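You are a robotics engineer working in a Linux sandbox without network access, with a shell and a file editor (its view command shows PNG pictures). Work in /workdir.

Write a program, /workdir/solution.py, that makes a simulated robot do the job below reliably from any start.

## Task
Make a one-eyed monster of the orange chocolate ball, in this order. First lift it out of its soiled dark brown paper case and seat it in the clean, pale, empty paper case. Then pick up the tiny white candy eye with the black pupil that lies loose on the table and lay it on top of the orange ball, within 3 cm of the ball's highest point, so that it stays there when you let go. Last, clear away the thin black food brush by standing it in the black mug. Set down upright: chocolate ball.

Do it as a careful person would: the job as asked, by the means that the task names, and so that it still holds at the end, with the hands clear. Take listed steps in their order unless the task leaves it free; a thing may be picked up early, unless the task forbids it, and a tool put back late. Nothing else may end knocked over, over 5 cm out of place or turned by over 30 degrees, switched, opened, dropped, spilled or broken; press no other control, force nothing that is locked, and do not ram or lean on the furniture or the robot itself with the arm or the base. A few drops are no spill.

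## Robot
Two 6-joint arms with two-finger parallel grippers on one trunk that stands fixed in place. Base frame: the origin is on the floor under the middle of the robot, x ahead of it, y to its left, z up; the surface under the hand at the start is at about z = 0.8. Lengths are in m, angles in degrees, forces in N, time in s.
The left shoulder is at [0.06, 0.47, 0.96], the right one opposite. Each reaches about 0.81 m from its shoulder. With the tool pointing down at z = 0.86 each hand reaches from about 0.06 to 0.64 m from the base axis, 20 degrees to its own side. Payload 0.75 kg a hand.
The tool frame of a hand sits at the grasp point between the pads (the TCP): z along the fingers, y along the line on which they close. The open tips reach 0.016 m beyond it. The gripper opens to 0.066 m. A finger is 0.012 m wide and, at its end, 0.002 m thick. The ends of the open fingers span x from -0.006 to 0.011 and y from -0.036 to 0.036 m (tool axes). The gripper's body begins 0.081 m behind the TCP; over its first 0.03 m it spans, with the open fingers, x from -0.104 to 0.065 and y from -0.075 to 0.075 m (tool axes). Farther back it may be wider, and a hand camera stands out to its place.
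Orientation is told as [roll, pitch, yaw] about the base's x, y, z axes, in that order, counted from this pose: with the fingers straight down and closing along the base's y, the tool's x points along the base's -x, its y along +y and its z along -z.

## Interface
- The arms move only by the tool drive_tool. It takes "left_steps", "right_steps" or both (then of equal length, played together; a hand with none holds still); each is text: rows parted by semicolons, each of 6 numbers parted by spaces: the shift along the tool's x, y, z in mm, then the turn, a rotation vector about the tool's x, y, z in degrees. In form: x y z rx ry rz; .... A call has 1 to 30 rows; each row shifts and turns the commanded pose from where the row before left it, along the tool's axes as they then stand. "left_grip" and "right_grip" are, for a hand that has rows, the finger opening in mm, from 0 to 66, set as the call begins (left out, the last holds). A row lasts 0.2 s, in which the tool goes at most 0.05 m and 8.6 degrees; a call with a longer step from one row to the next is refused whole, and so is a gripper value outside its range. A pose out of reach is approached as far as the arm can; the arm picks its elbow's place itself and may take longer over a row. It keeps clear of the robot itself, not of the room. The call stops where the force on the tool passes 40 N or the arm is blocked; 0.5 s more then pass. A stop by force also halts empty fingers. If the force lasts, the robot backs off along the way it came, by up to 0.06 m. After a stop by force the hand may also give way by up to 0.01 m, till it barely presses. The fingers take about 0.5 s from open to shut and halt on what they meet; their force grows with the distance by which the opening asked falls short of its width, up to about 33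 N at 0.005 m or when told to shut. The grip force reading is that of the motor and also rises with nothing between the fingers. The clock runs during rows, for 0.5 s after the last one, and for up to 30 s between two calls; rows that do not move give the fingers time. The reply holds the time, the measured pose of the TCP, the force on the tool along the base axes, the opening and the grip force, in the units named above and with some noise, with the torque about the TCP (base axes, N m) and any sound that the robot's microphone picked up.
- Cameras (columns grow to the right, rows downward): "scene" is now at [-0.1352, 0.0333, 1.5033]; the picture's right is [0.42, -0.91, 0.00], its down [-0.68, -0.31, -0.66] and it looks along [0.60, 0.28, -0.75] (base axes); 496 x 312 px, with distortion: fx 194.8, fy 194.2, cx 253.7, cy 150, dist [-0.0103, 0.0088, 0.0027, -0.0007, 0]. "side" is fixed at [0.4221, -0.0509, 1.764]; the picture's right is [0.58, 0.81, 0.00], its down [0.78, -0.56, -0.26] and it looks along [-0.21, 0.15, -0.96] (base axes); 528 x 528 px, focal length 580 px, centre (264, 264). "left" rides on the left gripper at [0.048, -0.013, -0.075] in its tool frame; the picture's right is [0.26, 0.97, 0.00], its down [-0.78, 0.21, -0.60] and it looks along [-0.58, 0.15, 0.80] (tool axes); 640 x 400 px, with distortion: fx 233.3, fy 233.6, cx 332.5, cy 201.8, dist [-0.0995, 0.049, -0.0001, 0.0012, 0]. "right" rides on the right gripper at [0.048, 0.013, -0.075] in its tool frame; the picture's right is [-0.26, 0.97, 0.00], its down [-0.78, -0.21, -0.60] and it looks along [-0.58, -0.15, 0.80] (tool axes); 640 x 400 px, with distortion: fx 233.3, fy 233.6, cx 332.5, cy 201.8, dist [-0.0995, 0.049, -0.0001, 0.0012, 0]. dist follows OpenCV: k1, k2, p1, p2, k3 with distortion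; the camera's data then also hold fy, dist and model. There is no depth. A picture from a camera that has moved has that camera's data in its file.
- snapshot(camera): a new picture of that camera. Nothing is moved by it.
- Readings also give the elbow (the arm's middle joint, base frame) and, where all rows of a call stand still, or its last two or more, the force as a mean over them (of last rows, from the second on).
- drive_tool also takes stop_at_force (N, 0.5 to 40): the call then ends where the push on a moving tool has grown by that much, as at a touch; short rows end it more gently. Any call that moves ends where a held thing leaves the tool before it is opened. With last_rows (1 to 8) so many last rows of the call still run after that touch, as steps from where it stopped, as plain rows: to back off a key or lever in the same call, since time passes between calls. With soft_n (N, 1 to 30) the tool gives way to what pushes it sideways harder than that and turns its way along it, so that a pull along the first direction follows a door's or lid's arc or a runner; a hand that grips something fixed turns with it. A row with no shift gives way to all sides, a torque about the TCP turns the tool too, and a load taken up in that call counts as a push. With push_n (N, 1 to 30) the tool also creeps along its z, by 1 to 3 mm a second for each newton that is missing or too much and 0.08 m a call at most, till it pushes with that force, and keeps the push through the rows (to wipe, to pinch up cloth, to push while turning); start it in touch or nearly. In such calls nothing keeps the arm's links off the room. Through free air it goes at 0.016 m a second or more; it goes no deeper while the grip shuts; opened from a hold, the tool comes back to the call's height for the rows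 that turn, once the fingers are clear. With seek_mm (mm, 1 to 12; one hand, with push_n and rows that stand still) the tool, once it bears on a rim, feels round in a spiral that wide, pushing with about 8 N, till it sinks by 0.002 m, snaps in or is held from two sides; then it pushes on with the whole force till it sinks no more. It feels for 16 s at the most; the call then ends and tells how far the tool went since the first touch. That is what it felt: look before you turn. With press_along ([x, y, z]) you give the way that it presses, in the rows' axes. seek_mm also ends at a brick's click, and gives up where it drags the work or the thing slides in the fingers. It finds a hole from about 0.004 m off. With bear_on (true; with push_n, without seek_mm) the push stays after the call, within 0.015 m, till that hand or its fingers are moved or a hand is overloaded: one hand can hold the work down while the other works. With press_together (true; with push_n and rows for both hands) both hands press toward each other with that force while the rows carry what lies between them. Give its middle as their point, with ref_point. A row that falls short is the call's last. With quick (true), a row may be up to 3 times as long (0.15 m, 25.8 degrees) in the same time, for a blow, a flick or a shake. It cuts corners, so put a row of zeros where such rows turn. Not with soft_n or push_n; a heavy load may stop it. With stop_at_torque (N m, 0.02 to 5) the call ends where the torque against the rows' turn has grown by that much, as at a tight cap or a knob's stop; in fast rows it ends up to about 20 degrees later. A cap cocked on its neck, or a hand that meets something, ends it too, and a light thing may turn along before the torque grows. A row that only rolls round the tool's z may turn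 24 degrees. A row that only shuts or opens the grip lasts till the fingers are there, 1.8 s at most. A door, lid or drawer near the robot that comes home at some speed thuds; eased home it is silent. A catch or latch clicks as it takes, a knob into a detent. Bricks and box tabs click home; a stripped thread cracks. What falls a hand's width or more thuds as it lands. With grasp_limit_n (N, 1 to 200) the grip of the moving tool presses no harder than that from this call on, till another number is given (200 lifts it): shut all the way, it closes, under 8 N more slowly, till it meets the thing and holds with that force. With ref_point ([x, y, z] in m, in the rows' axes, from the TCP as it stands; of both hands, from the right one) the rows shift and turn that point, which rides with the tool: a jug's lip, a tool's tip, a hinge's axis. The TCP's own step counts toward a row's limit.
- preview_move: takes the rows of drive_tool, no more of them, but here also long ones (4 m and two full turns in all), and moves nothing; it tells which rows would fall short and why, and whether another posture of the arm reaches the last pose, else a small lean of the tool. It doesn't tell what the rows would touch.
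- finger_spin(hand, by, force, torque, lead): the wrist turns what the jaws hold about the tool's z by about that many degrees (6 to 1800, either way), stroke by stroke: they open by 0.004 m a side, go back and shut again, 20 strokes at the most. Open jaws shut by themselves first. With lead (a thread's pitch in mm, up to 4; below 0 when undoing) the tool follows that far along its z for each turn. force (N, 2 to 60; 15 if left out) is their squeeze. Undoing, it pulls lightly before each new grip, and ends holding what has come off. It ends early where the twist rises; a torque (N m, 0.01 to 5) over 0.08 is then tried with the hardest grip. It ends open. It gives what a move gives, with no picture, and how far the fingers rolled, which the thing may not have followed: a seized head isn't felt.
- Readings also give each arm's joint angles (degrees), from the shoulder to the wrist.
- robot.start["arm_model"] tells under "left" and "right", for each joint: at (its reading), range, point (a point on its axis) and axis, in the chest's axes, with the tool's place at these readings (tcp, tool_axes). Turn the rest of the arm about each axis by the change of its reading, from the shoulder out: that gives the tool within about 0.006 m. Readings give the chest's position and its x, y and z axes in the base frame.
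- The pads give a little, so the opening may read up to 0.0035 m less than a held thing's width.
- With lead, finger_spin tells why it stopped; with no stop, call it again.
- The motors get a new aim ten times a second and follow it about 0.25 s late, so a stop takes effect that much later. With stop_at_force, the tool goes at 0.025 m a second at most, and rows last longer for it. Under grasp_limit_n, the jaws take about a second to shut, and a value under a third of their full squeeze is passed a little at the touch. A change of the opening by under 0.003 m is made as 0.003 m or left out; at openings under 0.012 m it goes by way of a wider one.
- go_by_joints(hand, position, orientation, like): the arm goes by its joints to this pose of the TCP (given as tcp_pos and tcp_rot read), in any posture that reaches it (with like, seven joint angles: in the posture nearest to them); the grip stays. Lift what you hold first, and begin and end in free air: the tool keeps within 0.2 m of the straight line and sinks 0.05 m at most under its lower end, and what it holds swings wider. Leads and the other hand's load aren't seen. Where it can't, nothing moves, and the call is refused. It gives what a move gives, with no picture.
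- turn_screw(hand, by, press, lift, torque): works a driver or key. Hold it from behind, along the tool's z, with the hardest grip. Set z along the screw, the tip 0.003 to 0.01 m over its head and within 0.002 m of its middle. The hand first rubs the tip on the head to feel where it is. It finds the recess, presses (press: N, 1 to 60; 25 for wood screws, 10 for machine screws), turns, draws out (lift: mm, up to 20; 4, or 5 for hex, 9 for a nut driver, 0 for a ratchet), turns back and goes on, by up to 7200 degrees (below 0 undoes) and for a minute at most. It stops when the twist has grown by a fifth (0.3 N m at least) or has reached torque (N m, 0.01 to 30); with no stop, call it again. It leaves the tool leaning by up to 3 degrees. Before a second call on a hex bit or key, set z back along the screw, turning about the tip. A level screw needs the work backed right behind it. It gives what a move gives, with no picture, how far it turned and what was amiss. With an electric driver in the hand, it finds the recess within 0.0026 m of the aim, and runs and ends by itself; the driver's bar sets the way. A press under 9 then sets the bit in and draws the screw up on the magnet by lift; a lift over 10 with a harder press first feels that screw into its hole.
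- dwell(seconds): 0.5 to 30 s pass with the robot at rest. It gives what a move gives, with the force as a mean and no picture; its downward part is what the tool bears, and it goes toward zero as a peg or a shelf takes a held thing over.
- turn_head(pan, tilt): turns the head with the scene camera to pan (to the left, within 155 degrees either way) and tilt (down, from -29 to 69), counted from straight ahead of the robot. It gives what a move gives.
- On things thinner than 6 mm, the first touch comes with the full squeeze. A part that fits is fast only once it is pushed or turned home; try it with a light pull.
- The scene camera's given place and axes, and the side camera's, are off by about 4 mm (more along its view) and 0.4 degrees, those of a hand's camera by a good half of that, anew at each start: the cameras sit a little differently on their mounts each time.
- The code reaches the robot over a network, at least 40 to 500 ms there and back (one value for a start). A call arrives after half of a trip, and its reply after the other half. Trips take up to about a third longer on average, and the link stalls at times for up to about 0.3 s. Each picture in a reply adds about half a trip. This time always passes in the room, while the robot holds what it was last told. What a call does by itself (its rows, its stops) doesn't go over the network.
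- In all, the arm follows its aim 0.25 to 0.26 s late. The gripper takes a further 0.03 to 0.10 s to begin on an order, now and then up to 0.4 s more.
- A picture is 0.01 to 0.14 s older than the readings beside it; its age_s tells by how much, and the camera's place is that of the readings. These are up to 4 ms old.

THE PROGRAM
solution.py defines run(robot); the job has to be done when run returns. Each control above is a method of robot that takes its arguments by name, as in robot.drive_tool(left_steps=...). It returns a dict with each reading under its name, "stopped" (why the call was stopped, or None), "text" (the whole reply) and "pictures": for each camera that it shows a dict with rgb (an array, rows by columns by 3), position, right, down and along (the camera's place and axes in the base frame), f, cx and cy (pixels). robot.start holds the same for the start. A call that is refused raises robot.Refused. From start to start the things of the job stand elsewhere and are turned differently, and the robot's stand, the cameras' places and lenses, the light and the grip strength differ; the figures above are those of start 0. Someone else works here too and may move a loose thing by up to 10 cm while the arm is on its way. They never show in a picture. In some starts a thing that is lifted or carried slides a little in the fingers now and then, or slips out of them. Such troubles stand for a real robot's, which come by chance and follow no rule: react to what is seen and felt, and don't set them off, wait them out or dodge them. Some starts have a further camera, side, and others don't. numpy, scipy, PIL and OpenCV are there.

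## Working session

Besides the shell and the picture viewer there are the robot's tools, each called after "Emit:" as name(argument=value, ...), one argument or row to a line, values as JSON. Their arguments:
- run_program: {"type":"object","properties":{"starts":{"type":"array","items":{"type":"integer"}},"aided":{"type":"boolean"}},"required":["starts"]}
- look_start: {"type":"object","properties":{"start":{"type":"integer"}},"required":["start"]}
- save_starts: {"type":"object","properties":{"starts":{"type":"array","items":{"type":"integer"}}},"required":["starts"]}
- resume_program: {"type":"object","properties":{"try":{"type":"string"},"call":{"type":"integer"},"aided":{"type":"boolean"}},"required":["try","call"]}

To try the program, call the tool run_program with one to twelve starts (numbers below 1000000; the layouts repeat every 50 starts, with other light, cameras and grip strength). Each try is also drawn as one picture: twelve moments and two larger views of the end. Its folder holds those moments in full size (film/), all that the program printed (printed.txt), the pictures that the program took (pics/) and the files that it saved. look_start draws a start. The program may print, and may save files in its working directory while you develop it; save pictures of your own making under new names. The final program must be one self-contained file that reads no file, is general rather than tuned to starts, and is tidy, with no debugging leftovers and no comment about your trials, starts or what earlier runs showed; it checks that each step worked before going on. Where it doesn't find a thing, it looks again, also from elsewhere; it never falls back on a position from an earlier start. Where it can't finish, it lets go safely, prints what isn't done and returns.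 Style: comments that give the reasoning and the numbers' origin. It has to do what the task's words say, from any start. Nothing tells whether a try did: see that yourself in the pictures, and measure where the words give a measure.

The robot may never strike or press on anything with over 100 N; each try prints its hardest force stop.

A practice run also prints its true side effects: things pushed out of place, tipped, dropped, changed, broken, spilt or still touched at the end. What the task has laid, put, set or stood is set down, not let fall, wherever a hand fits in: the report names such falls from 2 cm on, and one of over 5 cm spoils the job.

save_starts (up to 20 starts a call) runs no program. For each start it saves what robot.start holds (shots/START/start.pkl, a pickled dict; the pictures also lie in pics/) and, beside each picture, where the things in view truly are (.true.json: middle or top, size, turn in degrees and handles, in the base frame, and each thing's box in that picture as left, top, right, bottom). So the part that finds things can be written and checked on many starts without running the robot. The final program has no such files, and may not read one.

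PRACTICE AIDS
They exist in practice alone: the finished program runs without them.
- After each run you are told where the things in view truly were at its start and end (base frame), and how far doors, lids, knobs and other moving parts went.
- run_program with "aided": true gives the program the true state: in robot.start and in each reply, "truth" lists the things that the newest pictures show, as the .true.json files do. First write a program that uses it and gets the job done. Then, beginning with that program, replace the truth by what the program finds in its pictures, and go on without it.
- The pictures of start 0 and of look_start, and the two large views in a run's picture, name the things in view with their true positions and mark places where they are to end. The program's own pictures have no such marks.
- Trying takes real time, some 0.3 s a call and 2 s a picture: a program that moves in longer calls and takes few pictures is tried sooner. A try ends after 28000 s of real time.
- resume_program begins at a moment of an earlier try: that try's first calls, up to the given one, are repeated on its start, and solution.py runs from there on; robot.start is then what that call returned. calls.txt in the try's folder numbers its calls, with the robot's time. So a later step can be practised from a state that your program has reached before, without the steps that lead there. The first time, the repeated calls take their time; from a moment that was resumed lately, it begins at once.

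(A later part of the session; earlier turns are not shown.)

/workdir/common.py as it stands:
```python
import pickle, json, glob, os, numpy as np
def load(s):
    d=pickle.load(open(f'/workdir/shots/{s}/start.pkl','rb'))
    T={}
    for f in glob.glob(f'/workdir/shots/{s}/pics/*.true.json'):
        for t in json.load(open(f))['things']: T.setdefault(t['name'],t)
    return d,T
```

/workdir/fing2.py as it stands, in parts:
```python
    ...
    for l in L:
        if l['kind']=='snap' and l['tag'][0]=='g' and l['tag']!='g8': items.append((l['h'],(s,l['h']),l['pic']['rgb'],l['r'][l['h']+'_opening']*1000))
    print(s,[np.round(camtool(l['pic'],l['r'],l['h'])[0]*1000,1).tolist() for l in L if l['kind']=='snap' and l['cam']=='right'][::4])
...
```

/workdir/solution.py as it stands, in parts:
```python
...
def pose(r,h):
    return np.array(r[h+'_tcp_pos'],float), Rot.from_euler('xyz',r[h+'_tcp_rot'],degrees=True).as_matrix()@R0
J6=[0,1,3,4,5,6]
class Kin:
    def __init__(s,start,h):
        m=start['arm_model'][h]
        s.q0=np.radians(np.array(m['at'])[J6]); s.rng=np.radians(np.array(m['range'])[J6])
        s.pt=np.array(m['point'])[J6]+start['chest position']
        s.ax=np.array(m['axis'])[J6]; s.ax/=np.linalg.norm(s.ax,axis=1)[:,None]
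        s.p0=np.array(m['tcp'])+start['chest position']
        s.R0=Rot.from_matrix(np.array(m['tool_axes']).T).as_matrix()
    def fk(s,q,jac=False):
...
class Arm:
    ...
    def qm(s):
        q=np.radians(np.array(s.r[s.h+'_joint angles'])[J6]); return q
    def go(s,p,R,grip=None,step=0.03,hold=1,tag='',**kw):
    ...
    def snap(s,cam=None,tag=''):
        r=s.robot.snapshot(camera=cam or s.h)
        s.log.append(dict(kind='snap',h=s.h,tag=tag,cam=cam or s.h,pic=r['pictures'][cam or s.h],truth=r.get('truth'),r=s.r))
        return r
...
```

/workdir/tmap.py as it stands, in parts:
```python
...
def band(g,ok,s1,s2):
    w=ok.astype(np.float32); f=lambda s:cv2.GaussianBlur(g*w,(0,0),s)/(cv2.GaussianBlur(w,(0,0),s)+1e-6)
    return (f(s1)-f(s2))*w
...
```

```bash
cd /workdir; cat > src/a_head.py <<'E'
"""One-eyed chocolate monster: ball into the clean case, eye onto the ball, brush into the mug.

The arms' readings are off by several degrees and their joints stick, while the ball leaves
1 mm of play on either side of the open fingers. So the program first calibrates itself (each
hand camera against its fingertips, the joints against the table's pattern), then measures every
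thing from close by just before it acts, and checks each step in a new picture.

Units are m, s, N and radians, unless a name or a comment says otherwise.
"""
import itertools

import cv2
import numpy as np
from scipy.ndimage import map_coordinates
from scipy.optimize import least_squares

E
cat > src/b_const.py <<'E'
# ---------------------------------------------------------------- sizes

TABLE = 0.8                     # height of the table top
UP = np.array([0.0, 0.0, 1.0])
BALL_R = 0.032
BALL_Z = TABLE + 0.033          # its middle, when it rests on a case's paper floor
CASE_R = 0.0385                 # middle of the pleated rim
CASE_Z = TABLE + 0.029
EYE_H = 0.004
EYE_R = 0.0053
PUPIL_R = 0.0025
BRUSH_L = 0.153
BRUSH_Z = TABLE + 0.003         # its axis, when it lies on the table
MUG_R = 0.039
MUG_Z = TABLE + 0.095
MUG_FLOOR = TABLE + 0.007

# The part of the table in which the hands can work: x from, x to, y from, y to.
ZONE = (0.16, 0.62, -0.36, 0.50)

# The gripper in tool axes. The fingers are wedges that end in an edge 9.7 mm long and 2.2 mm
# thick. All poses below are those of TIP, the point midway between the two edges.
TIP = np.array([0.0035, 0.0, 0.0165])
TIP_HALF = 0.0049
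TIP_THICK = 0.0022
FLARE_NEAR, FLARE_FAR = 0.208, 0.354    # slopes of a wedge's sides, toward and away from the camera
FLARE_OUT, FLARE_IN = 0.406, 0.095      # slopes of its back and of its pad
FULL_OPEN = 66                          # mm


class Trouble(Exception):
    """A step did not go as planned; it can be begun anew from a fresh look."""


# ---------------------------------------------------------------- geometry

def unit(v):
    return v / np.linalg.norm(v, axis=-1, keepdims=True)


def rot(vector):
    return cv2.Rodrigues(np.asarray(vector, float))[0]


def rotvec(matrix):
    return cv2.Rodrigues(np.ascontiguousarray(matrix))[0].ravel()


def angle_about(axis, a, b):
    """The turn about a unit axis that brings a into the half plane of b."""
    return np.arctan2(axis @ np.cross(a, b), a @ b - (a @ axis) * (b @ axis))


def heading(angle):
    return np.stack([np.cos(angle), np.sin(angle), np.zeros_like(angle)], -1)


def attitude(yaw, lean):
    """Tool axes with the jaws level and the fingers leaning from straight down toward yaw."""
    return rot(UP * yaw) @ rot([0.0, -lean, 0.0]) @ np.diag([-1.0, 1.0, -1.0])


def at_height(point, z):
    return np.array([point[0], point[1], z])


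def apart(a, b):
    """Distance in plan."""
    return float(np.hypot(a[0] - b[0], a[1] - b[1]))


E
cat > src/c_view.py <<'E'
# ---------------------------------------------------------------- pictures

class View:
    """A picture with the pose and the lens of its camera."""

    def __init__(self, picture):
        self.rgb = picture["rgb"].astype(np.float32)
        self.place = np.array(picture["position"], float)
        self.axes = np.column_stack([picture["right"], picture["down"], picture["along"]])
        self.f = picture["f"]
        self.lens = np.array([[self.f, 0, picture["cx"]],
                              [0, picture.get("fy", self.f), picture["cy"]], [0, 0, 1]])
        self.dist = np.array(picture.get("dist", np.zeros(5)), float)
        self.free = np.ones(self.rgb.shape[:2], np.uint8)   # 0 where the own fingers hide the room
        self.grey = self.rgb[..., 0] + self.rgb[..., 1] + 10    # the warm light has little blue

    def pixels(self, points):
        """Where points appear; those behind the camera or far off its axis go off the picture."""
        local = (np.asarray(points) - self.place) @ self.axes
        depth = np.maximum(local[..., 2], 1e-6)
        x, y = np.clip(local[..., 0] / depth, -4, 4), np.clip(local[..., 1] / depth, -4, 4)
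        k1, k2, p1, p2, k3 = self.dist
        rr = x * x + y * y
        gain = np.where(rr < 4, 1 + rr * (k1 + rr * (k2 + rr * k3)), 9.0)
        u = x * gain + 2 * p1 * x * y + p2 * (rr + 2 * x * x)
        v = y * gain + p1 * (rr + 2 * y * y) + 2 * p2 * x * y
        return np.stack([self.lens[0, 0] * u + self.lens[0, 2],
                         self.lens[1, 1] * v + self.lens[1, 2]], -1)

    def rays(self, pixels):
        flat = cv2.undistortPointsIter(np.asarray(pixels, float).reshape(-1, 1, 2), self.lens,
                                       self.dist, None, None, (cv2.TERM_CRITERIA_COUNT, 20, 0))
        return unit(np.column_stack([flat[:, 0], np.ones(len(flat))]) @ self.axes.T)

    def on_level(self, pixels, z):
        rays = self.rays(pixels)
        return self.place + rays * (z - self.place[2]) / np.minimum(rays[:, 2:], -1e-3)

    def sample(self, image, points):
        return sample(image, self.pixels(points))

    def shows(self, points):
        pixels = self.pixels(points)
        return map_coordinates(self.free, [pixels[..., 1], pixels[..., 0]], order=0, cval=0) > 0

    def plan(self, image, grid):
        """The image as seen from straight above on a grid of points, and where it is valid."""
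        pixels = self.pixels(grid).astype(np.float32)
        return (cv2.remap(image, pixels, None, cv2.INTER_LINEAR, borderMode=cv2.BORDER_REPLICATE),
                cv2.remap(self.free, pixels, None, cv2.INTER_NEAREST) > 0)


def sample(image, pixels):
    if image.ndim == 3:
        return np.stack([sample(image[..., c], pixels) for c in range(3)], -1)
    return map_coordinates(image, [pixels[..., 1], pixels[..., 0]], order=1, mode="nearest")


def level_grid(zone, z, step):
    x, y = np.meshgrid(np.arange(zone[0], zone[1], step), np.arange(zone[2], zone[3], step),
                       indexing="ij")
    return np.stack([x, y, np.full_like(x, z)], -1)


def blur(image, sigma, valid=None):
    """Gaussian mean, over the valid pixels alone if these are given."""
    if valid is None:
        return cv2.GaussianBlur(image.astype(np.float32), (0, 0), sigma)
    return blur(image * valid, sigma) / (blur(valid, sigma) + 1e-6)


def disc(radius):
    size = 2 * int(round(radius)) + 1
    return cv2.getStructuringElement(cv2.MORPH_ELLIPSE, (size, size))


def half_way(profiles, starts, span):
    """For each row, the fractional index at which a step from starts to starts + span is half done."""
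    part = np.take_along_axis(profiles, (starts[:, None] + np.arange(span + 1))[..., None], 1)
    step = part[:, -2:].mean(1) - part[:, :2].mean(1)
    done = np.einsum("nkc,nc->nk", part - part[:, :2].mean(1, keepdims=True), step)
    done = np.clip(done / ((step ** 2).sum(1, keepdims=True) + 1e-6), 0, 1)
    return starts + span + 0.5 - done.sum(1)


E
cat > src/d_arm.py <<'E'
# ---------------------------------------------------------------- one arm

JOINTS = [0, 1, 3, 4, 5, 6]     # the third of the seven readings is a joint that this arm lacks


class Chain:
    """The arm's kinematics, from the robot's own model. Its last three axes meet in the wrist."""

    def __init__(self, model, chest):
        self.limits = np.radians(model["range"])[JOINTS]
        self.points = np.array(model["point"])[JOINTS] + chest
        self.axes = unit(np.array(model["axis"])[JOINTS])
        self.tool = rot(rotvec(np.transpose(model["tool_axes"])))
        self.tcp = np.array(model["tcp"]) + chest
        # Restate the model for all joints at zero.
        self.tcp, self.tool, self.points, self.axes = self.walk(-np.radians(model["at"])[JOINTS])
        self.shoulder = self.points[1]
        self.upper = self.points[2] - self.shoulder
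        self.fore = self.points[4] - self.points[2]
        self.wrist = self.tool.T @ (self.points[4] - self.tcp)
        self.straight = angle_about(self.axes[2], self.fore, self.upper)

    def walk(self, q):
        turn, shift, points, axes = np.eye(3), np.zeros(3), [], []
        for point, axis, angle in zip(self.points, self.axes, q):
            points.append(turn @ point + shift)
            axes.append(turn @ axis)
            turn = turn @ rot(axis * angle)
            shift = points[-1] - turn @ point
        return turn @ self.tcp + shift, turn @ self.tool, np.array(points), np.array(axes)

    def pose(self, q):
        return self.walk(q)[:2]

    def jacobian(self, q):
        tcp, _, points, axes = self.walk(q)
        return np.vstack([np.cross(axes, tcp - points).T, axes.T])

    def solve(self, tcp, tool):
        """Joint angles with the elbow up and the wrist bent down, or None out of reach."""
        a = self.axes
        reach = tcp + tool @ self.wrist - self.shoulder
        upper, fore = np.linalg.norm(self.upper), np.linalg.norm(self.fore)
        bend = (reach @ reach - upper ** 2 - fore ** 2) / (2 * upper * fore)
        if abs(bend) > 1:
            return None
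        q = np.zeros(6)
        q[0] = angle_about(a[0], np.cross(a[1], UP), reach)
        q[2] = self.straight + np.arccos(bend)
        q[1] = angle_about(a[1], self.upper + rot(a[2] * q[2]) @ self.fore,
                           rot(-a[0] * q[0]) @ reach)
        rest = (rot(a[0] * q[0]) @ rot(a[1] * q[1]) @ rot(a[2] * q[2])).T @ tool @ self.tool.T
        q[4] = np.arccos(np.clip(a[3] @ rest @ a[5] * np.sign(a[3] @ a[5]), -1, 1))
        q[3] = angle_about(a[3], rot(a[4] * q[4]) @ a[5], rest @ a[5])
        q[5] = angle_about(a[5], a[4], (rot(a[3] * q[3]) @ rot(a[4] * q[4])).T @ rest @ a[4])
        return q


class Arm:
    """One arm with its camera. Joint angles here are readings; poses are calibrated ones."""

    def __init__(self, robot, side):
        self.robot, self.side = robot, side
        self.sign = 1 if side == "left" else -1
        start = robot.start
        self.chain = Chain(start["arm_model"][side], np.array(start["chest position"]))
        self.offsets = np.zeros(6)      # true joint angles less their readings
        self.tip = TIP.copy()           # the fingertips' true place on the wrist
        # A joint starts to move when its aim lies this far below or above it. The shoulder's band
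        # is wide and lopsided since it carries the arm. Every free move updates these guesses.
        self.band = np.radians([[-0.15, -1.8, -0.8, -0.25, -0.5, -0.45],
                                [0.15, 0.7, 0.3, 0.25, 0.5, 0.45]])
        self.take(start)
        self.aim = self.q.copy()
        view = View(start["pictures"][side])
        tcp, tool = self.chain.pose(self.q)
        self.lens_place = tool.T @ (view.place - tcp) - TIP     # the camera, seen from the tips
        self.lens_axes = rot(rotvec(tool.T @ view.axes))

    def take(self, reply):
        """Note a reply's readings. The TCP is read finer than the joints, so it refines them."""
        q = np.radians(reply[self.side + "_joint angles"])[JOINTS]
        roll, pitch, yaw = np.radians(reply[self.side + "_tcp_rot"])
        tool = rot(UP * yaw) @ rot([0, pitch, 0]) @ rot([roll, 0, 0]) @ attitude(0, 0)
        tcp, rough = self.chain.pose(q)
        miss = np.r_[reply[self.side + "_tcp_pos"] - tcp, rotvec(tool @ rough.T)]
        # Weights are one over the readings' steps: 0.1 mm, 0.1 degrees.
        weight = np.repeat([1e4, 573.0], 3)
        rows = np.vstack([self.chain.jacobian(q) * weight[:, None], np.eye(6) * 573.0])
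        self.q = q + np.linalg.lstsq(rows, np.r_[miss * weight, np.zeros(6)], rcond=None)[0]
        self.opening = reply[self.side + "_opening"]
        self.squeeze = reply[self.side + "_finger_force"]

    def pose(self, q=None):
        tcp, tool = self.chain.pose((self.q if q is None else q) + self.offsets)
        return tcp + tool @ self.tip, tool

    def joints(self, tip, tool):
        """Readings at which the fingertips have this pose, or None if the arm can't take it well."""
        q = self.chain.solve(tip - tool @ self.tip, tool)
        if q is None:
            return None
        q = q - self.offsets
        return q if self.leeway(q) > 0 else None

    def leeway(self, q):
        """How far the joints are from their stops and from a stretched elbow or a straight wrist.

        4 degrees are kept in hand at the stops for the friction bands; near the two singular
        postures small steps of the tool would take large ones of the joints.
        """
        limits = self.chain.limits
        return min((q - limits[:, 0]).min() - np.radians(4), (limits[:, 1] - q).min() - np.radians(4),
                   q[2] - self.chain.straight - np.radians(14), q[4] - np.radians(12))

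    def bearing(self, point):
        """The yaw at which the hand points away from its shoulder."""
        return np.arctan2(*(point - self.chain.shoulder)[1::-1])

    # ------------------------------------------------------------ motion

    def jump(self, q):
        """Go through free air by the joints. This also tells where the aim is after a stop."""
        tcp, tool = self.chain.pose(q)
        turn = tool @ attitude(0, 0).T
        angles = [np.arctan2(turn[2, 1], turn[2, 2]), -np.arcsin(turn[2, 0]),
                  np.arctan2(turn[1, 0], turn[0, 0])]
        self.take(self.robot.go_by_joints(
            hand=self.side, position=tcp.tolist(), orientation=np.degrees(angles).tolist(),
            like=np.degrees(np.insert(q, 2, 0.0)).tolist()))
        self.aim = q.copy()

    def send(self, aims, **options):
        """Play joint aims as rows of drive_tool, which allows 30 rows of 50 mm and 8.6 degrees."""
        rows, aim = [], self.aim
        tcp, tool = self.chain.pose(aim)
        for goal in aims:
            end, end_tool = self.chain.pose(goal)
            parts = int(max(np.linalg.norm(end - tcp) / 0.045,
                            np.linalg.norm(rotvec(tool.T @ end_tool)) / np.radians(7.8))) + 1
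            for q in np.linspace(aim, goal, parts + 1)[1:]:
                end, end_tool = self.chain.pose(q)
                row = np.r_[tool.T @ (end - tcp) * 1000, np.degrees(rotvec(tool.T @ end_tool))]
                rows.append((" ".join("%.4f" % value for value in row), q))
                tcp, tool = end, end_tool
            aim = goal
        for first in range(0, len(rows), 30):
            part = rows[first:first + 30]
            reply = self.robot.drive_tool(
                **{self.side + "_steps": "; ".join(text for text, _ in part)}, **options)
            self.take(reply)
            self.aim = part[-1][1].copy()
            if reply["stopped"]:
                self.aim = self.q.copy()
                raise Trouble("the %s arm was stopped: %s" % (self.side, reply["stopped"]))

    def follow(self, path, free=True):
        """Go along joint waypoints, one a row, with each joint's aim led by its friction band.

        With free false the hand may touch something, so nothing is learnt about the bands.
        """
        began, last, lead, aims = self.q, self.q, self.aim - self.q, []
        way = np.zeros(6, int)
        for q in path:
            # Less than 0.03 degrees (0.3 mm at arm's length) isn't worth crossing a band for.
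            moving = np.abs(q - last) > np.radians(0.03)
            way = np.where(moving, np.sign(q - last), way).astype(int)
            lead = np.where(way > 0, self.band[1], np.where(way < 0, self.band[0], lead))
            if not aims:
                aims.append(last + lead)    # take up the slack first, so that all start together
            last = np.where(moving, q, last)
            aims.append(last + lead)
        self.send(aims + aims[-1:] * 2)     # two still rows let the joints come to rest
        if free:
            for joint in np.nonzero(way)[0]:
                edge = int(way[joint] > 0)
                lag = self.aim[joint] - self.q[joint]
                self.band[edge, joint] = np.clip(lag, -np.radians(3), np.radians(3))
            self.band.sort(axis=0)

    def line(self, tip, tool, step):
        """Joint waypoints for a straight move of the fingertips, step apart."""
        here, now = self.pose()
        turn = rotvec(tool @ now.T)
        count = int(max(np.linalg.norm(tip - here) / step, np.linalg.norm(turn) / np.radians(6))) + 1
        path = []
        for part in np.arange(1, count + 1) / count:
            turned = rot(turn * part) @ now
            q = self.chain.solve(here + (tip - here) * part - turned @ self.tip, turned)
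            if q is None or self.leeway(q - self.offsets) < -np.radians(3.5):
                raise Trouble("the %s arm can't go straight there" % self.side)
            path.append(q - self.offsets)
        return path

    def slide(self, tip, tool=None, step=0.012, within=None, free=True):
        """Move straight; with within, correct until the fingertips are that near."""
        tool = self.pose()[1] if tool is None else tool
        self.follow(self.line(tip, tool, step), free)
        for _ in range(5 if within else 0):
            if np.linalg.norm(self.pose()[0] - tip) < within:
                break
            self.follow(self.line(tip, tool, step), free)

    def grip(self, mm, newtons=200):
        """Set the opening. Under a force limit the jaws need a second to shut, hence six rows."""
        self.send([self.aim] * 6, **{self.side + "_grip": mm, "grasp_limit_n": newtons})

    # ------------------------------------------------------------ the hand camera

    def mount(self, view, q):
        tip, tool = self.pose(q)
        view.place, view.axes = tip + tool @ self.lens_place, tool @ self.lens_axes

    def look(self):
        view = View(self.robot.snapshot(camera=self.side)["pictures"][self.side])
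        view.arm, view.q, view.opening = self, self.q.copy(), self.opening
        self.mount(view, self.q)
        self.mask_fingers(view)
        return view

    def mask_fingers(self, view):
        """Blank out the fingers: each is a wedge of 40 mm and a bulky root behind it."""
        tip, tool = self.pose(view.q)
        view.free[:] = 1
        for side in (-1, 1):
            for depths, bulge in (((0.0, 0.04), 0.0), ((0.04, 0.062), 0.007)):
                corners = [[x, side * (view.opening / 2 + y), -d] for d in depths
                           for x in (TIP_HALF + FLARE_NEAR * d + bulge, -TIP_HALF - FLARE_FAR * d)
                           for y in (0.0, TIP_THICK + FLARE_OUT * d + 2 * bulge)]
                edges = np.linspace(np.array(corners)[:, None], np.array(corners)[None], 5)
                pixels = np.clip(view.pixels(tip + edges.reshape(-1, 3) @ tool.T), -2000, 2000)
                cv2.fillConvexPoly(view.free, cv2.convexHull(pixels.astype(np.int32)), 0)
        view.free = cv2.erode(view.free, disc(4))


E
cat > src/e_cal.py <<'E'
# ---------------------------------------------------------------- calibration

def finger_outline(opening):
    """Points on the three edges that outline each fingertip, their directions and a point inside."""
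    points, along, inside = [], [], []
    for side in (-1, 1):
        near = np.array([TIP_HALF, side * (opening / 2 + 0.00015), 0.0])
        far = near * [-1, 1, 1]
        edges = ((near, far - near, np.linspace(0.3, 0.7, 4)),
                 (far, 0.03 * np.array([-FLARE_FAR, side * FLARE_IN, -1]), np.linspace(0.15, 0.9, 10)),
                 (near + [0, side * TIP_THICK, 0], 0.02 * np.array([FLARE_NEAR, side * FLARE_OUT, -1]),
                  np.linspace(0.2, 0.9, 10)))
        for first, direction, parts in edges:
            points += [first + direction * part for part in parts]
            along += [direction * 0.01] * len(parts)
            inside += [[0.002, side * (opening / 2 + 0.0015), -0.01]] * len(parts)
    return np.array(points), np.array(along), np.array(inside)


def calibrate_mount(arm, views):
    """Fit the camera's place on the hand to the outline of the black fingers in its pictures."""
    place, axes = arm.lens_place, arm.lens_axes
    spread = np.repeat([0.002, np.radians(0.2)], 3)     # the mount's stated error

    def seen(view, points, x):
        view.place, view.axes = place + x[:3] * spread[:3], rot(x[3:] * spread[3:]) @ axes
        return view.pixels(points)

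    x = np.zeros(6)
    for reach in (18, 9, 5, 3):     # px; 18 covers three times the stated error
        found = []
        for view in views:
            points, along, inside = finger_outline(view.opening)
            pixels = seen(view, points, x)
            across = unit((seen(view, points + along, x) - pixels) @ [[0, 1], [-1, 0]])
            across *= np.sign(((pixels - seen(view, inside, x)) * across).sum(1))[:, None]
            steps = np.arange(-reach - 3, reach + 3.1, 0.25)
            profiles = sample(view.rgb[..., 0], pixels[:, None] + across[:, None] * steps[:, None])
            # The edge is a rise out of black within 5 px; only bright backgrounds count.
            rise = (profiles[:, 20:] - profiles[:, :-20]) * (profiles[:, :-20] < 75)
            edge = steps[0] + 0.25 * half_way(profiles[..., None], rise.argmax(1), 20)
            good = rise.max(1) > 80
            found.append((view, points[good], (pixels + across * edge[:, None])[good], across[good]))

        def misses(x):
            return np.concatenate([0.3 * x] + [((seen(view, points, x) - pixels) * across).sum(1)
                                               for view, points, pixels, across in found])

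        x = least_squares(misses, x, loss="soft_l1", f_scale=0.3).x
    fitting = np.sum(np.abs(misses(x)[6:]) < 0.7)
    if fitting < 40:
        raise Trouble("the %s fingertips don't show clearly in their camera" % arm.side)
    arm.lens_place, arm.lens_axes = place + x[:3] * spread[:3], rot(x[3:] * spread[3:]) @ axes
    for view in views:
        arm.mount(view, view.q)
        arm.mask_fingers(view)


def table_matches(views, step, reach):
    """Spots of the table's pattern that two views share: (view, its ray, other view, its ray).

    The views are compared as seen from above, where they differ by little more than a shift
    of up to reach. Rays are in the cameras' own axes.
    """
    grid = level_grid((0.2, 0.76, -0.5, 0.6), TABLE, step)
    half, reach = 12, int(reach / step)
    plans = []
    for view in views:
        plan, valid = view.plan(np.log(view.grey), grid)
        ray = grid - view.place
        valid &= np.hypot(ray[..., 0], ray[..., 1]) < -1.7 * ray[..., 2]    # steeper than 30 degrees
        pattern = (blur(plan, 1.0, valid) - blur(plan, 5.0, valid)) * valid     # without the shadows
        plans.append((pattern, cv2.erode(valid.astype(np.uint8), np.ones((2 * half + 1,) * 2),
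                                         borderValue=0)))
    matches = []
    for i, (pattern, valid) in enumerate(plans):
        corners = cv2.goodFeaturesToTrack(pattern, 120, 0.002, half, mask=valid, blockSize=9)
        for j, (other, other_valid) in enumerate(plans[:i] if corners is not None else []):
            other = np.pad(other, reach)
            pairs = []
            for c, r in corners[:, 0].astype(int):
                if not other_valid[r, c]:
                    continue
                fit = cv2.matchTemplate(other[r - half:r + half + 2 * reach + 1,
                                              c - half:c + half + 2 * reach + 1],
                                        pattern[r - half:r + half + 1, c - half:c + half + 1],
                                        cv2.TM_CCOEFF_NORMED)
                _, best, _, (u, v) = cv2.minMaxLoc(fit)
                if best < 0.75 or not (0 < u < 2 * reach and 0 < v < 2 * reach):
                    continue
                # A parabola through the peak gives the fraction of a cell.
                shift = [k - reach + (a - b) / (2 * (a + b - 2 * best) - 1e-9) for k, a, b in
                         ((v, fit[v - 1, u], fit[v + 1, u]), (u, fit[v, u - 1], fit[v, u + 1]))]
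                pairs.append([grid[r, c], grid[r, c] + np.r_[shift, 0] * step])
            matches += [(i, (a - views[i].place) @ views[i].axes, j,
                         (b - views[j].place) @ views[j].axes) for a, b in pairs]
    return [np.array(column) for column in zip(*matches)]


def calibrate_joints(arms, views):
    """Find the joints' offsets at which all views agree on where the table's pattern lies.

    Returns the median disagreement that is left.
    """
    # What to expect: the wrists carry most of the stated 2 to 6 degrees, the tips some millimetres.
    spread = np.r_[np.radians([1, 1, 1, 3, 3, 3]), [0.002] * 3]

    def adopt(x):
        for arm, values in zip(arms, x.reshape(-1, 9) * spread):
            arm.offsets, arm.tip = values[:6], TIP + values[6:]
        for view in views:
            view.arm.mount(view, view.q)

    def spots(index, rays):
        places = np.array([view.place for view in views])[index]
        rays = np.einsum("nij,nj->ni", np.array([view.axes for view in views])[index], rays)
        return places[:, :2] + rays[:, :2] * (TABLE - places[:, 2:]) / rays[:, 2:]

    x = np.concatenate([np.r_[arm.offsets, arm.tip - TIP] / spread for arm in arms])
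    # Six degrees at 0.4 m shift the pattern by 40 mm. Things that stand up from the table give
    # false matches, which the tightening loss leaves out.
    for step, reach, scales in ((0.002, 0.05, (8, 3, 1.5)), (0.002, 0.016, (2, 1)),
                                (0.001, 0.005, (0.5,))):
        matches = table_matches(views, step, reach)
        if not matches or len(matches[0]) < 60:
            raise Trouble("the hand cameras share too little of the table's pattern")

        def misses(x):
            adopt(x)
            return 1000 * (spots(*matches[:2]) - spots(*matches[2:]))

        for scale in scales:
            for _ in range(3):
                weight = 1 / np.sqrt(scale ** 2 + (misses(x) ** 2).sum(1, keepdims=True))
                weight *= weight * scale
                x = least_squares(lambda x: np.r_[x, (misses(x) * weight).ravel()], x, max_nfev=4).x
        left = np.median(np.linalg.norm(misses(x), axis=1)) / 1000
    return left


E
cat > src/z_dev.py <<'E'


_run = run
def run(robot):
    import pickle, traceback
    log = []
    class W:
        start = robot.start
        Refused = robot.Refused
        def __getattr__(s, name):
            def call(**kw):
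                try:
                    r = getattr(robot, name)(**kw)
                except robot.Refused as e:
                    log.append((name, kw, e.args)); raise
                log.append((name, kw, r)); return r
            return call
    import sys, io
    out = open('out.txt', 'w'); so = sys.stdout; sys.stdout = out
    try:
        _run(W())
    finally:
        sys.stdout = so; out.close()
        pickle.dump((robot.start, log), open('log.pkl', 'wb'))
        print(''.join(l for l in open('out.txt') if not l.startswith('#'))[-600:])
E
cat > src/exp3.py <<'E'
SURVEY = [(0.30, 0.30, 1.00, 0, -12), (0.33, 0.10, 1.00, 5, -8), (0.41, 0.16, 0.98, -20, 0),
          (0.42, 0.08, 0.97, -50, 25), (0.36, 0.22, 0.96, 10, 25), (0.46, 0.30, 0.97, -65, 5)]
def run(robot):
    np.set_printoptions(precision=2,suppress=True,linewidth=200)
    arms=[Arm(robot,'left'),Arm(robot,'right')]
    park=lambda a:a.joints(np.array([0.30,a.sign*0.50,1.05]),attitude(0,0))
    for a in arms: a.jump(park(a))
    robot.turn_head(pan=5,tilt=52); robot.snapshot(camera='scene')
    views=[]
    def go(a,q):
        n=int(np.abs(q-a.q).max()/np.radians(5))+1
        a.follow(list(np.linspace(a.q,q,n+1)[1:]))
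        print('#',a.side,np.degrees(q-a.q),np.degrees(a.aim-a.q))
    for a in arms:
        own=[]
        for x,y,z,yaw,lean in SURVEY:
            q=a.joints(np.array([x,a.sign*y+0.05,z]),attitude(np.radians(yaw*a.sign),np.radians(lean)))
            if q is None: print('no',a.side,x,y); continue
            go(a,q); own.append(a.look())
        go(a,park(a))
        calibrate_mount(a,own); views+=own
        print(a.side,a.lens_place*1000)
    print(calibrate_joints(arms,views))
    for a in arms: print(np.degrees(a.offsets),(a.tip-TIP)*1000)
    T={t['name']:np.array(t['centre']) for t in robot.start['truth']}
    for a,name,lean in [(arms[1],'chocolate bomb',30),(arms[0],'paper case',20),(arms[0],'candy eye',15)]:
        if name not in T: continue
        c=T[name]; R=attitude(a.bearing(c),np.radians(lean))
        go(a,a.joints(at_height(c,0.96),R)); a.look()
        for d in [(0,0,.90),(0,0,.875),(0.002,0,.875),(0,0.002,.875),(-.002,-.001,.873),(0,0,.88)]:
            tip=at_height(c,0)+d
            for k in range(4):
                a.slide(tip,R); e=(a.pose()[0]-tip)*1000
                print('#',name,d,k,e,np.degrees(a.aim-a.q))
                if np.linalg.norm(e)<0.5: break
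            if d[0]==0: a.look()
        a.take(robot.dwell(seconds=3)); print('# dwell',(a.pose()[0]-tip)*1000)
        a.slide(at_height(c,0.97),R); go(a,park(a))
E
cat src/[a-e]_*.py src/exp3.py src/z_dev.py > solution.py
cat src/[a-e]_*.py > lib.py; python3 -c "
from lib import *
from common import load
class R: start=load(0)[0]
for h in ['left','right']:
    a=Arm(R,h); print(np.degrees(a.q),a.pose()[0]-a.pose()[1]@TIP,np.degrees(a.joints(*a.pose())),a.lens_place)
    for x,y,z,yaw,lean in [(0.30, 0.30, 1.00, 0, -12), (0.33, 0.10, 1.00, 5, -8), (0.41, 0.16, 0.98, -20, 0),(0.42, 0.08, 0.97, -50, 25), (0.36, 0.22, 0.96, 10, 25), (0.46, 0.30, 0.97, -65, 5),(.3,.5,1.05,0,0)]:
        p=np.array([x,a.sign*y+0.05,z]);T=attitude(np.radians(yaw*a.sign),np.radians(lean)); q=a.joints(p,T); print(None if q is None else (np.degrees(q).round(),np.abs(a.pose(q)[0]-p).max().round(5),np.abs(a.pose(q)[1]-T).max().round(5)))
"
```

```text
[ 3.92005426e+01  1.86657139e+00  8.36934468e+01 -2.60963314e-02
  9.51138916e+01  3.90747685e+01] [0.34378557 0.23880675 1.08149486] [ 3.92012589e+01  1.85991112e+00  8.37015725e+01 -2.60873907e-02
  9.51083877e+01  3.90754862e+01] [ 0.04397306 -0.01297845 -0.09223202]
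(array([ 23.,  -8., 108.,   5.,  91.,  22.]), np.float64(0.0), np.float64(6e-05))
(array([46., 16., 78.,  6., 91., 51.]), np.float64(3e-05), np.float64(5e-05))
(array([36., 16., 80.,  0., 83., 16.]), np.float64(0.0), np.float64(7e-05))
(array([ 42.,  11.,  93.,   4.,  51., -10.]), np.float64(2e-05), np.float64(6e-05))
(array([ 45.,  -7., 118., -25.,  57.,  67.]), np.float64(3e-05), np.float64(6e-05))
(array([ 15.,  11.,  91.,   4.,  76., -51.]), np.float64(5e-05), np.float64(7e-05))
(array([-18., -19., 109.,  -0.,  91., -18.]), np.float64(3e-05), np.float64(7e-05))
[ 6.05607862e+01  1.80441483e+01  6.16002795e+01 -3.81746300e-03
  1.01036515e+02  6.04079641e+01] [ 0.27750062 -0.08469035  1.08109447] [ 6.05576076e+01  1.80407070e+01  6.16054318e+01 -3.85636081e-03
  1.01035586e+02  6.04047786e+01] [ 0.04504982  0.01229982 -0.09099607]
(array([37.,  1., 98.,  7., 90., 37.]), np.float64(1e-05), np.float64(1e-05))
(array([ 54.,  34.,  48.,   7., 102.,  60.]), np.float64(3e-05), np.float64(1e-05))
(array([46., 31., 57.,  0., 92., 26.]), np.float64(0.0), np.float64(1e-05))
(array([51., 25., 72., -0., 58.,  1.]), np.float64(2e-05), np.float64(1e-05))
(array([ 56.,   7., 101., -25.,  64.,  76.]), np.float64(4e-05), np.float64(1e-05))
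(array([ 28.,  18.,  81.,   3.,  78., -38.]), np.float64(5e-05), np.float64(1e-05))
(array([  5., -22., 111.,   0.,  91.,   5.]), np.float64(2e-05), np.float64(1e-05))
```

Emit:
run_program(
  starts=[1,3,8,26],
  aided=true,
)

```text
start 1: the program ran to its end; ended at 256 s after 123 calls; force stops 0; side effects: none; picture: runs/006_start1/film.png
truly, at the start (base frame, m): chocolate bomb middle [0.48, -0.09, 0.833], turned -90.0 degrees; paper case middle [0.458, 0.07, 0.814], turned -174.0 degrees; candy eye middle [0.445, -0.008, 0.802], turned -169.0 degrees; food brush middle [0.322, 0.027, 0.803], turned -125.0 degrees; mug middle [0.464, 0.215, 0.847], turned 43.0 degrees; soiled paper case middle [0.48, -0.09, 0.814], turned -90.0 degrees
truly, at the end (base frame, m): chocolate bomb middle [0.48, -0.09, 0.833], turned -90.0 degrees; paper case middle [0.458, 0.07, 0.814], turned -174.0 degrees; candy eye middle [0.445, -0.008, 0.802], turned -169.0 degrees; food brush middle [0.322, 0.027, 0.803], turned -125.0 degrees; mug middle [0.464, 0.215, 0.847], turned 43.0 degrees; round-tip piping bag middle [0.569, -0.488, 0.82]; round piping nozzle middle [0.572, -0.394, 0.814], turned -4.0 degrees; candle remote middle [0.63, 0.57, 0.807], turned -90.0 degrees; grass-tip piping bag middle [0.652, -0.488, 0.821]; sponge middle [0.595, 0.72, 0.816]
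truly, parts that move: left table drawer slides from 0 (shut) to 360 (open) mm: 0 at the start, 0 to 0 on the way, 0 at the end; remote off button slides from 0 (shut) to 2 (open) mm: -0 at the start, -0 to -0 on the way, -0 at the end; remote on button slides from 0 (shut) to 2 (open) mm: -0 at the start, -0 to -0 on the way, -0 at the end; string lights switch slides from -12 (shut) to 0 (open) mm: -0 at the start, -0 to -0 on the way, -0 at the end; right table drawer slides from 0 (shut) to 360 (open) mm: 0 at the start, 0 to 0 on the way, 0 at the end
left [ 42.19 -15.2  -91.79]
right [ 43.52  16.37 -91.97]
0.0006957344600616097
[-1.03 -0.11  0.04  2.55 -0.91  0.98] [-1.14 -0.48 -1.3 ]
[ 1.2   0.48 -0.38 -2.91 -1.73  2.17] [-1.98  1.6  -2.24]

start 3: the program ran to its end; ended at 211 s after 123 calls; force stops 0; side effects: none; picture: runs/006_start3/film.png
truly, at the start (base frame, m): chocolate bomb middle [0.43, -0.09, 0.833], turned -90.0 degrees; paper case middle [0.397, 0.07, 0.814], turned 30.0 degrees; candy eye middle [0.249, -0.105, 0.802], turned -56.0 degrees; food brush middle [0.318, 0.017, 0.803], turned -85.0 degrees; mug middle [0.38, 0.238, 0.847], turned -156.0 degrees; soiled paper case middle [0.43, -0.09, 0.814], turned -90.0 degrees; skeleton hand ornament middle [0.648, 0.218, 0.821], turned -90.0 degrees; chocolate bomb with eyes middle [0.661, 0.053, 0.833], turned -90.0 degrees
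truly, at the end (base frame, m): chocolate bomb middle [0.43, -0.09, 0.833], turned -90.0 degrees; paper case middle [0.397, 0.07, 0.814], turned 30.0 degrees; candy eye middle [0.249, -0.105, 0.802], turned -56.0 degrees; food brush middle [0.318, 0.017, 0.803], turned -85.0 degrees; mug middle [0.38, 0.238, 0.847], turned -156.0 degrees; round-tip piping bag middle [0.519, -0.488, 0.82]; round piping nozzle middle [0.522, -0.394, 0.814], turned -4.0 degrees; candle remote middle [0.58, 0.57, 0.807], turned -90.0 degrees; grass-tip piping bag middle [0.602, -0.488, 0.821]; sponge middle [0.545, 0.72, 0.816]; grass piping nozzle middle [0.601, -0.394, 0.814], turned -177.0 degrees; left table drawer middle [0.471, 0.37, 0.683], slid to 0.0 (shut 0.0, open 0.36); teaspoon middle [0.58, -0.67, 0.807], turned 0.0 degrees
truly, parts that move: left table drawer slides from 0 (shut) to 360 (open) mm: 0 at the start, 0 to 0 on the way, 0 at the end; remote off button slides from 0 (shut) to 2 (open) mm: -0 at the start, -0 to -0 on the way, -0 at the end; remote on button slides from 0 (shut) to 2 (open) mm: -0 at the start, -0 to -0 on the way, -0 at the end; string lights switch slides from -12 (shut) to 0 (open) mm: -0 at the start, -0 to -0 on the way, -0 at the end; right table drawer slides from 0 (shut) to 360 (open) mm: 0 at the start, 0 to 0 on the way, 0 at the end
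left [ 44.15  -7.97 -91.07]
right [ 44.01  12.44 -87.91]
0.0006072989389118407
[-1.36  0.21 -0.29  2.26  0.98  0.24] [-0.73  0.22 -2.47]
[-0.51 -0.36  0.35  2.51 -1.66 -1.52] [-1.29  1.45 -0.35]

start 8: the program crashed; ended at 170 s after 93 calls; force stops 0; side effects: none; picture: runs/006_start8/film.png
truly, at the start (base frame, m): chocolate bomb middle [0.43, -0.14, 0.833], turned -90.0 degrees; paper case middle [0.397, -0.017, 0.814], turned -96.0 degrees; candy eye middle [0.299, -0.144, 0.802], turned 12.0 degrees; food brush middle [0.287, -0.022, 0.803], turned -106.0 degrees; mug middle [0.403, 0.171, 0.847], turned -98.0 degrees; soiled paper case middle [0.43, -0.14, 0.814], turned -90.0 degrees; round piping nozzle middle [0.522, -0.444, 0.814], turned -4.0 degrees; short flameless candle middle [0.698, -0.238, 0.875], turned -50.0 degrees; right table drawer middle [0.471, -0.32, 0.683], slid to 0.0 (shut 0.0, open 0.36); grass piping nozzle middle [0.601, -0.444, 0.814], turned -177.0 degrees; round-tip piping bag middle [0.519, -0.538, 0.82]; right eye of the bomb middle [0.663, -0.007, 0.866], turned -116.0 degrees; left eye of the bomb middle [0.655, 0.01, 0.866], turned -79.0 degrees
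truly, at the end (base frame, m): chocolate bomb middle [0.43, -0.14, 0.833], turned -90.0 degrees; paper case middle [0.397, -0.017, 0.814], turned -96.0 degrees; candy eye middle [0.299, -0.144, 0.802], turned 12.0 degrees; food brush middle [0.287, -0.022, 0.803], turned -106.0 degrees; mug middle [0.403, 0.171, 0.847], turned -98.0 degrees; round-tip piping bag middle [0.519, -0.538, 0.82]; round piping nozzle middle [0.522, -0.444, 0.814], turned -4.0 degrees; candle remote middle [0.58, 0.52, 0.807], turned -90.0 degrees; sponge middle [0.545, 0.67, 0.816]; grass-tip piping bag middle [0.602, -0.538, 0.821]; grass piping nozzle middle [0.601, -0.444, 0.814], turned -177.0 degrees
truly, parts that move: right table drawer slides from 0 (shut) to 360 (open) mm: 0 at the start, 0 to 0 on the way, 0 at the end; remote on button slides from 0 (shut) to 2 (open) mm: -0 at the start, -0 to -0 on the way, -0 at the end; left table drawer slides from 0 (shut) to 360 (open) mm: 0 at the start, 0 to 0 on the way, 0 at the end; remote off button slides from 0 (shut) to 2 (open) mm: -0 at the start, -0 to -0 on the way, -0 at the end; string lights switch slides from -12 (shut) to 0 (open) mm: -0 at the start, -0 to -0 on the way, -0 at the end
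left [ 46.69 -11.52 -92.64]
right [ 45.14  12.7  -90.83]
0.0005146530167470568
[ 0.21  0.05 -0.09 -0.79  0.31 -2.07] [-0.63  0.04 -1.25]
[ 0.25 -0.01 -0.11 -0.25  0.13  3.12] [-0.94  0.35  0.19]

Traceback (most recent call last):
  File "solution.py", line 606, in run
    _run(W())
    ~~~~^^^^^
  File "solution.py", line 576, in run
    go(a,a.joints(at_height(c,0.96),R)); a.look()
    ~~^^^^^^^^^^^^^^^^^^^^^^^^^^^^^^^^^
  File "solution.py", line 558, in go
    n=int(np.abs(q-a.q).max()/np.radians(5))+1
                 ~^~~~
TypeError: unsupported operand type(s) for -: 'NoneType' and 'float'

start 26: the program ran to its end; ended at 204 s after 126 calls; force stops 0; side effects: none; picture: runs/006_start26/film.png
truly, at the start (base frame, m): chocolate bomb middle [0.48, -0.04, 0.833], turned -90.0 degrees; paper case middle [0.448, 0.141, 0.814], turned -66.0 degrees; candy eye middle [0.495, 0.036, 0.802], turned -11.0 degrees; food brush middle [0.354, 0.094, 0.803], turned 85.0 degrees; mug middle [0.454, 0.277, 0.847], turned 108.0 degrees; soiled paper case middle [0.48, -0.04, 0.814], turned -90.0 degrees
truly, at the end (base frame, m): chocolate bomb middle [0.48, -0.04, 0.833], turned -90.0 degrees; paper case middle [0.448, 0.141, 0.814], turned -66.0 degrees; candy eye middle [0.495, 0.036, 0.802], turned -11.0 degrees; food brush middle [0.354, 0.094, 0.803], turned 85.0 degrees; mug middle [0.454, 0.277, 0.847], turned 108.0 degrees; round-tip piping bag middle [0.569, -0.438, 0.82]; round piping nozzle middle [0.572, -0.344, 0.814], turned -4.0 degrees; grass-tip piping bag middle [0.652, -0.438, 0.821]; candle remote middle [0.63, 0.62, 0.807], turned -90.0 degrees
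truly, parts that move: left table drawer slides from 0 (shut) to 360 (open) mm: 0 at the start, 0 to 0 on the way, 0 at the end; remote off button slides from 0 (shut) to 2 (open) mm: -0 at the start, -0 to -0 on the way, -0 at the end; remote on button slides from 0 (shut) to 2 (open) mm: -0 at the start, -0 to -0 on the way, -0 at the end; right table drawer slides from 0 (shut) to 360 (open) mm: 0 at the start, 0 to 0 on the way, 0 at the end
left [ 43.66 -12.53 -91.57]
right [ 40.54  12.56 -91.24]
0.0009042360465742631
[ 0.7   0.51 -0.54  0.27 -1.79  6.37] [-1.8   0.01 -0.76]
[-1.83 -0.23  0.36  2.35  1.43 -1.92] [-1.9   2.34 -2.93]
```

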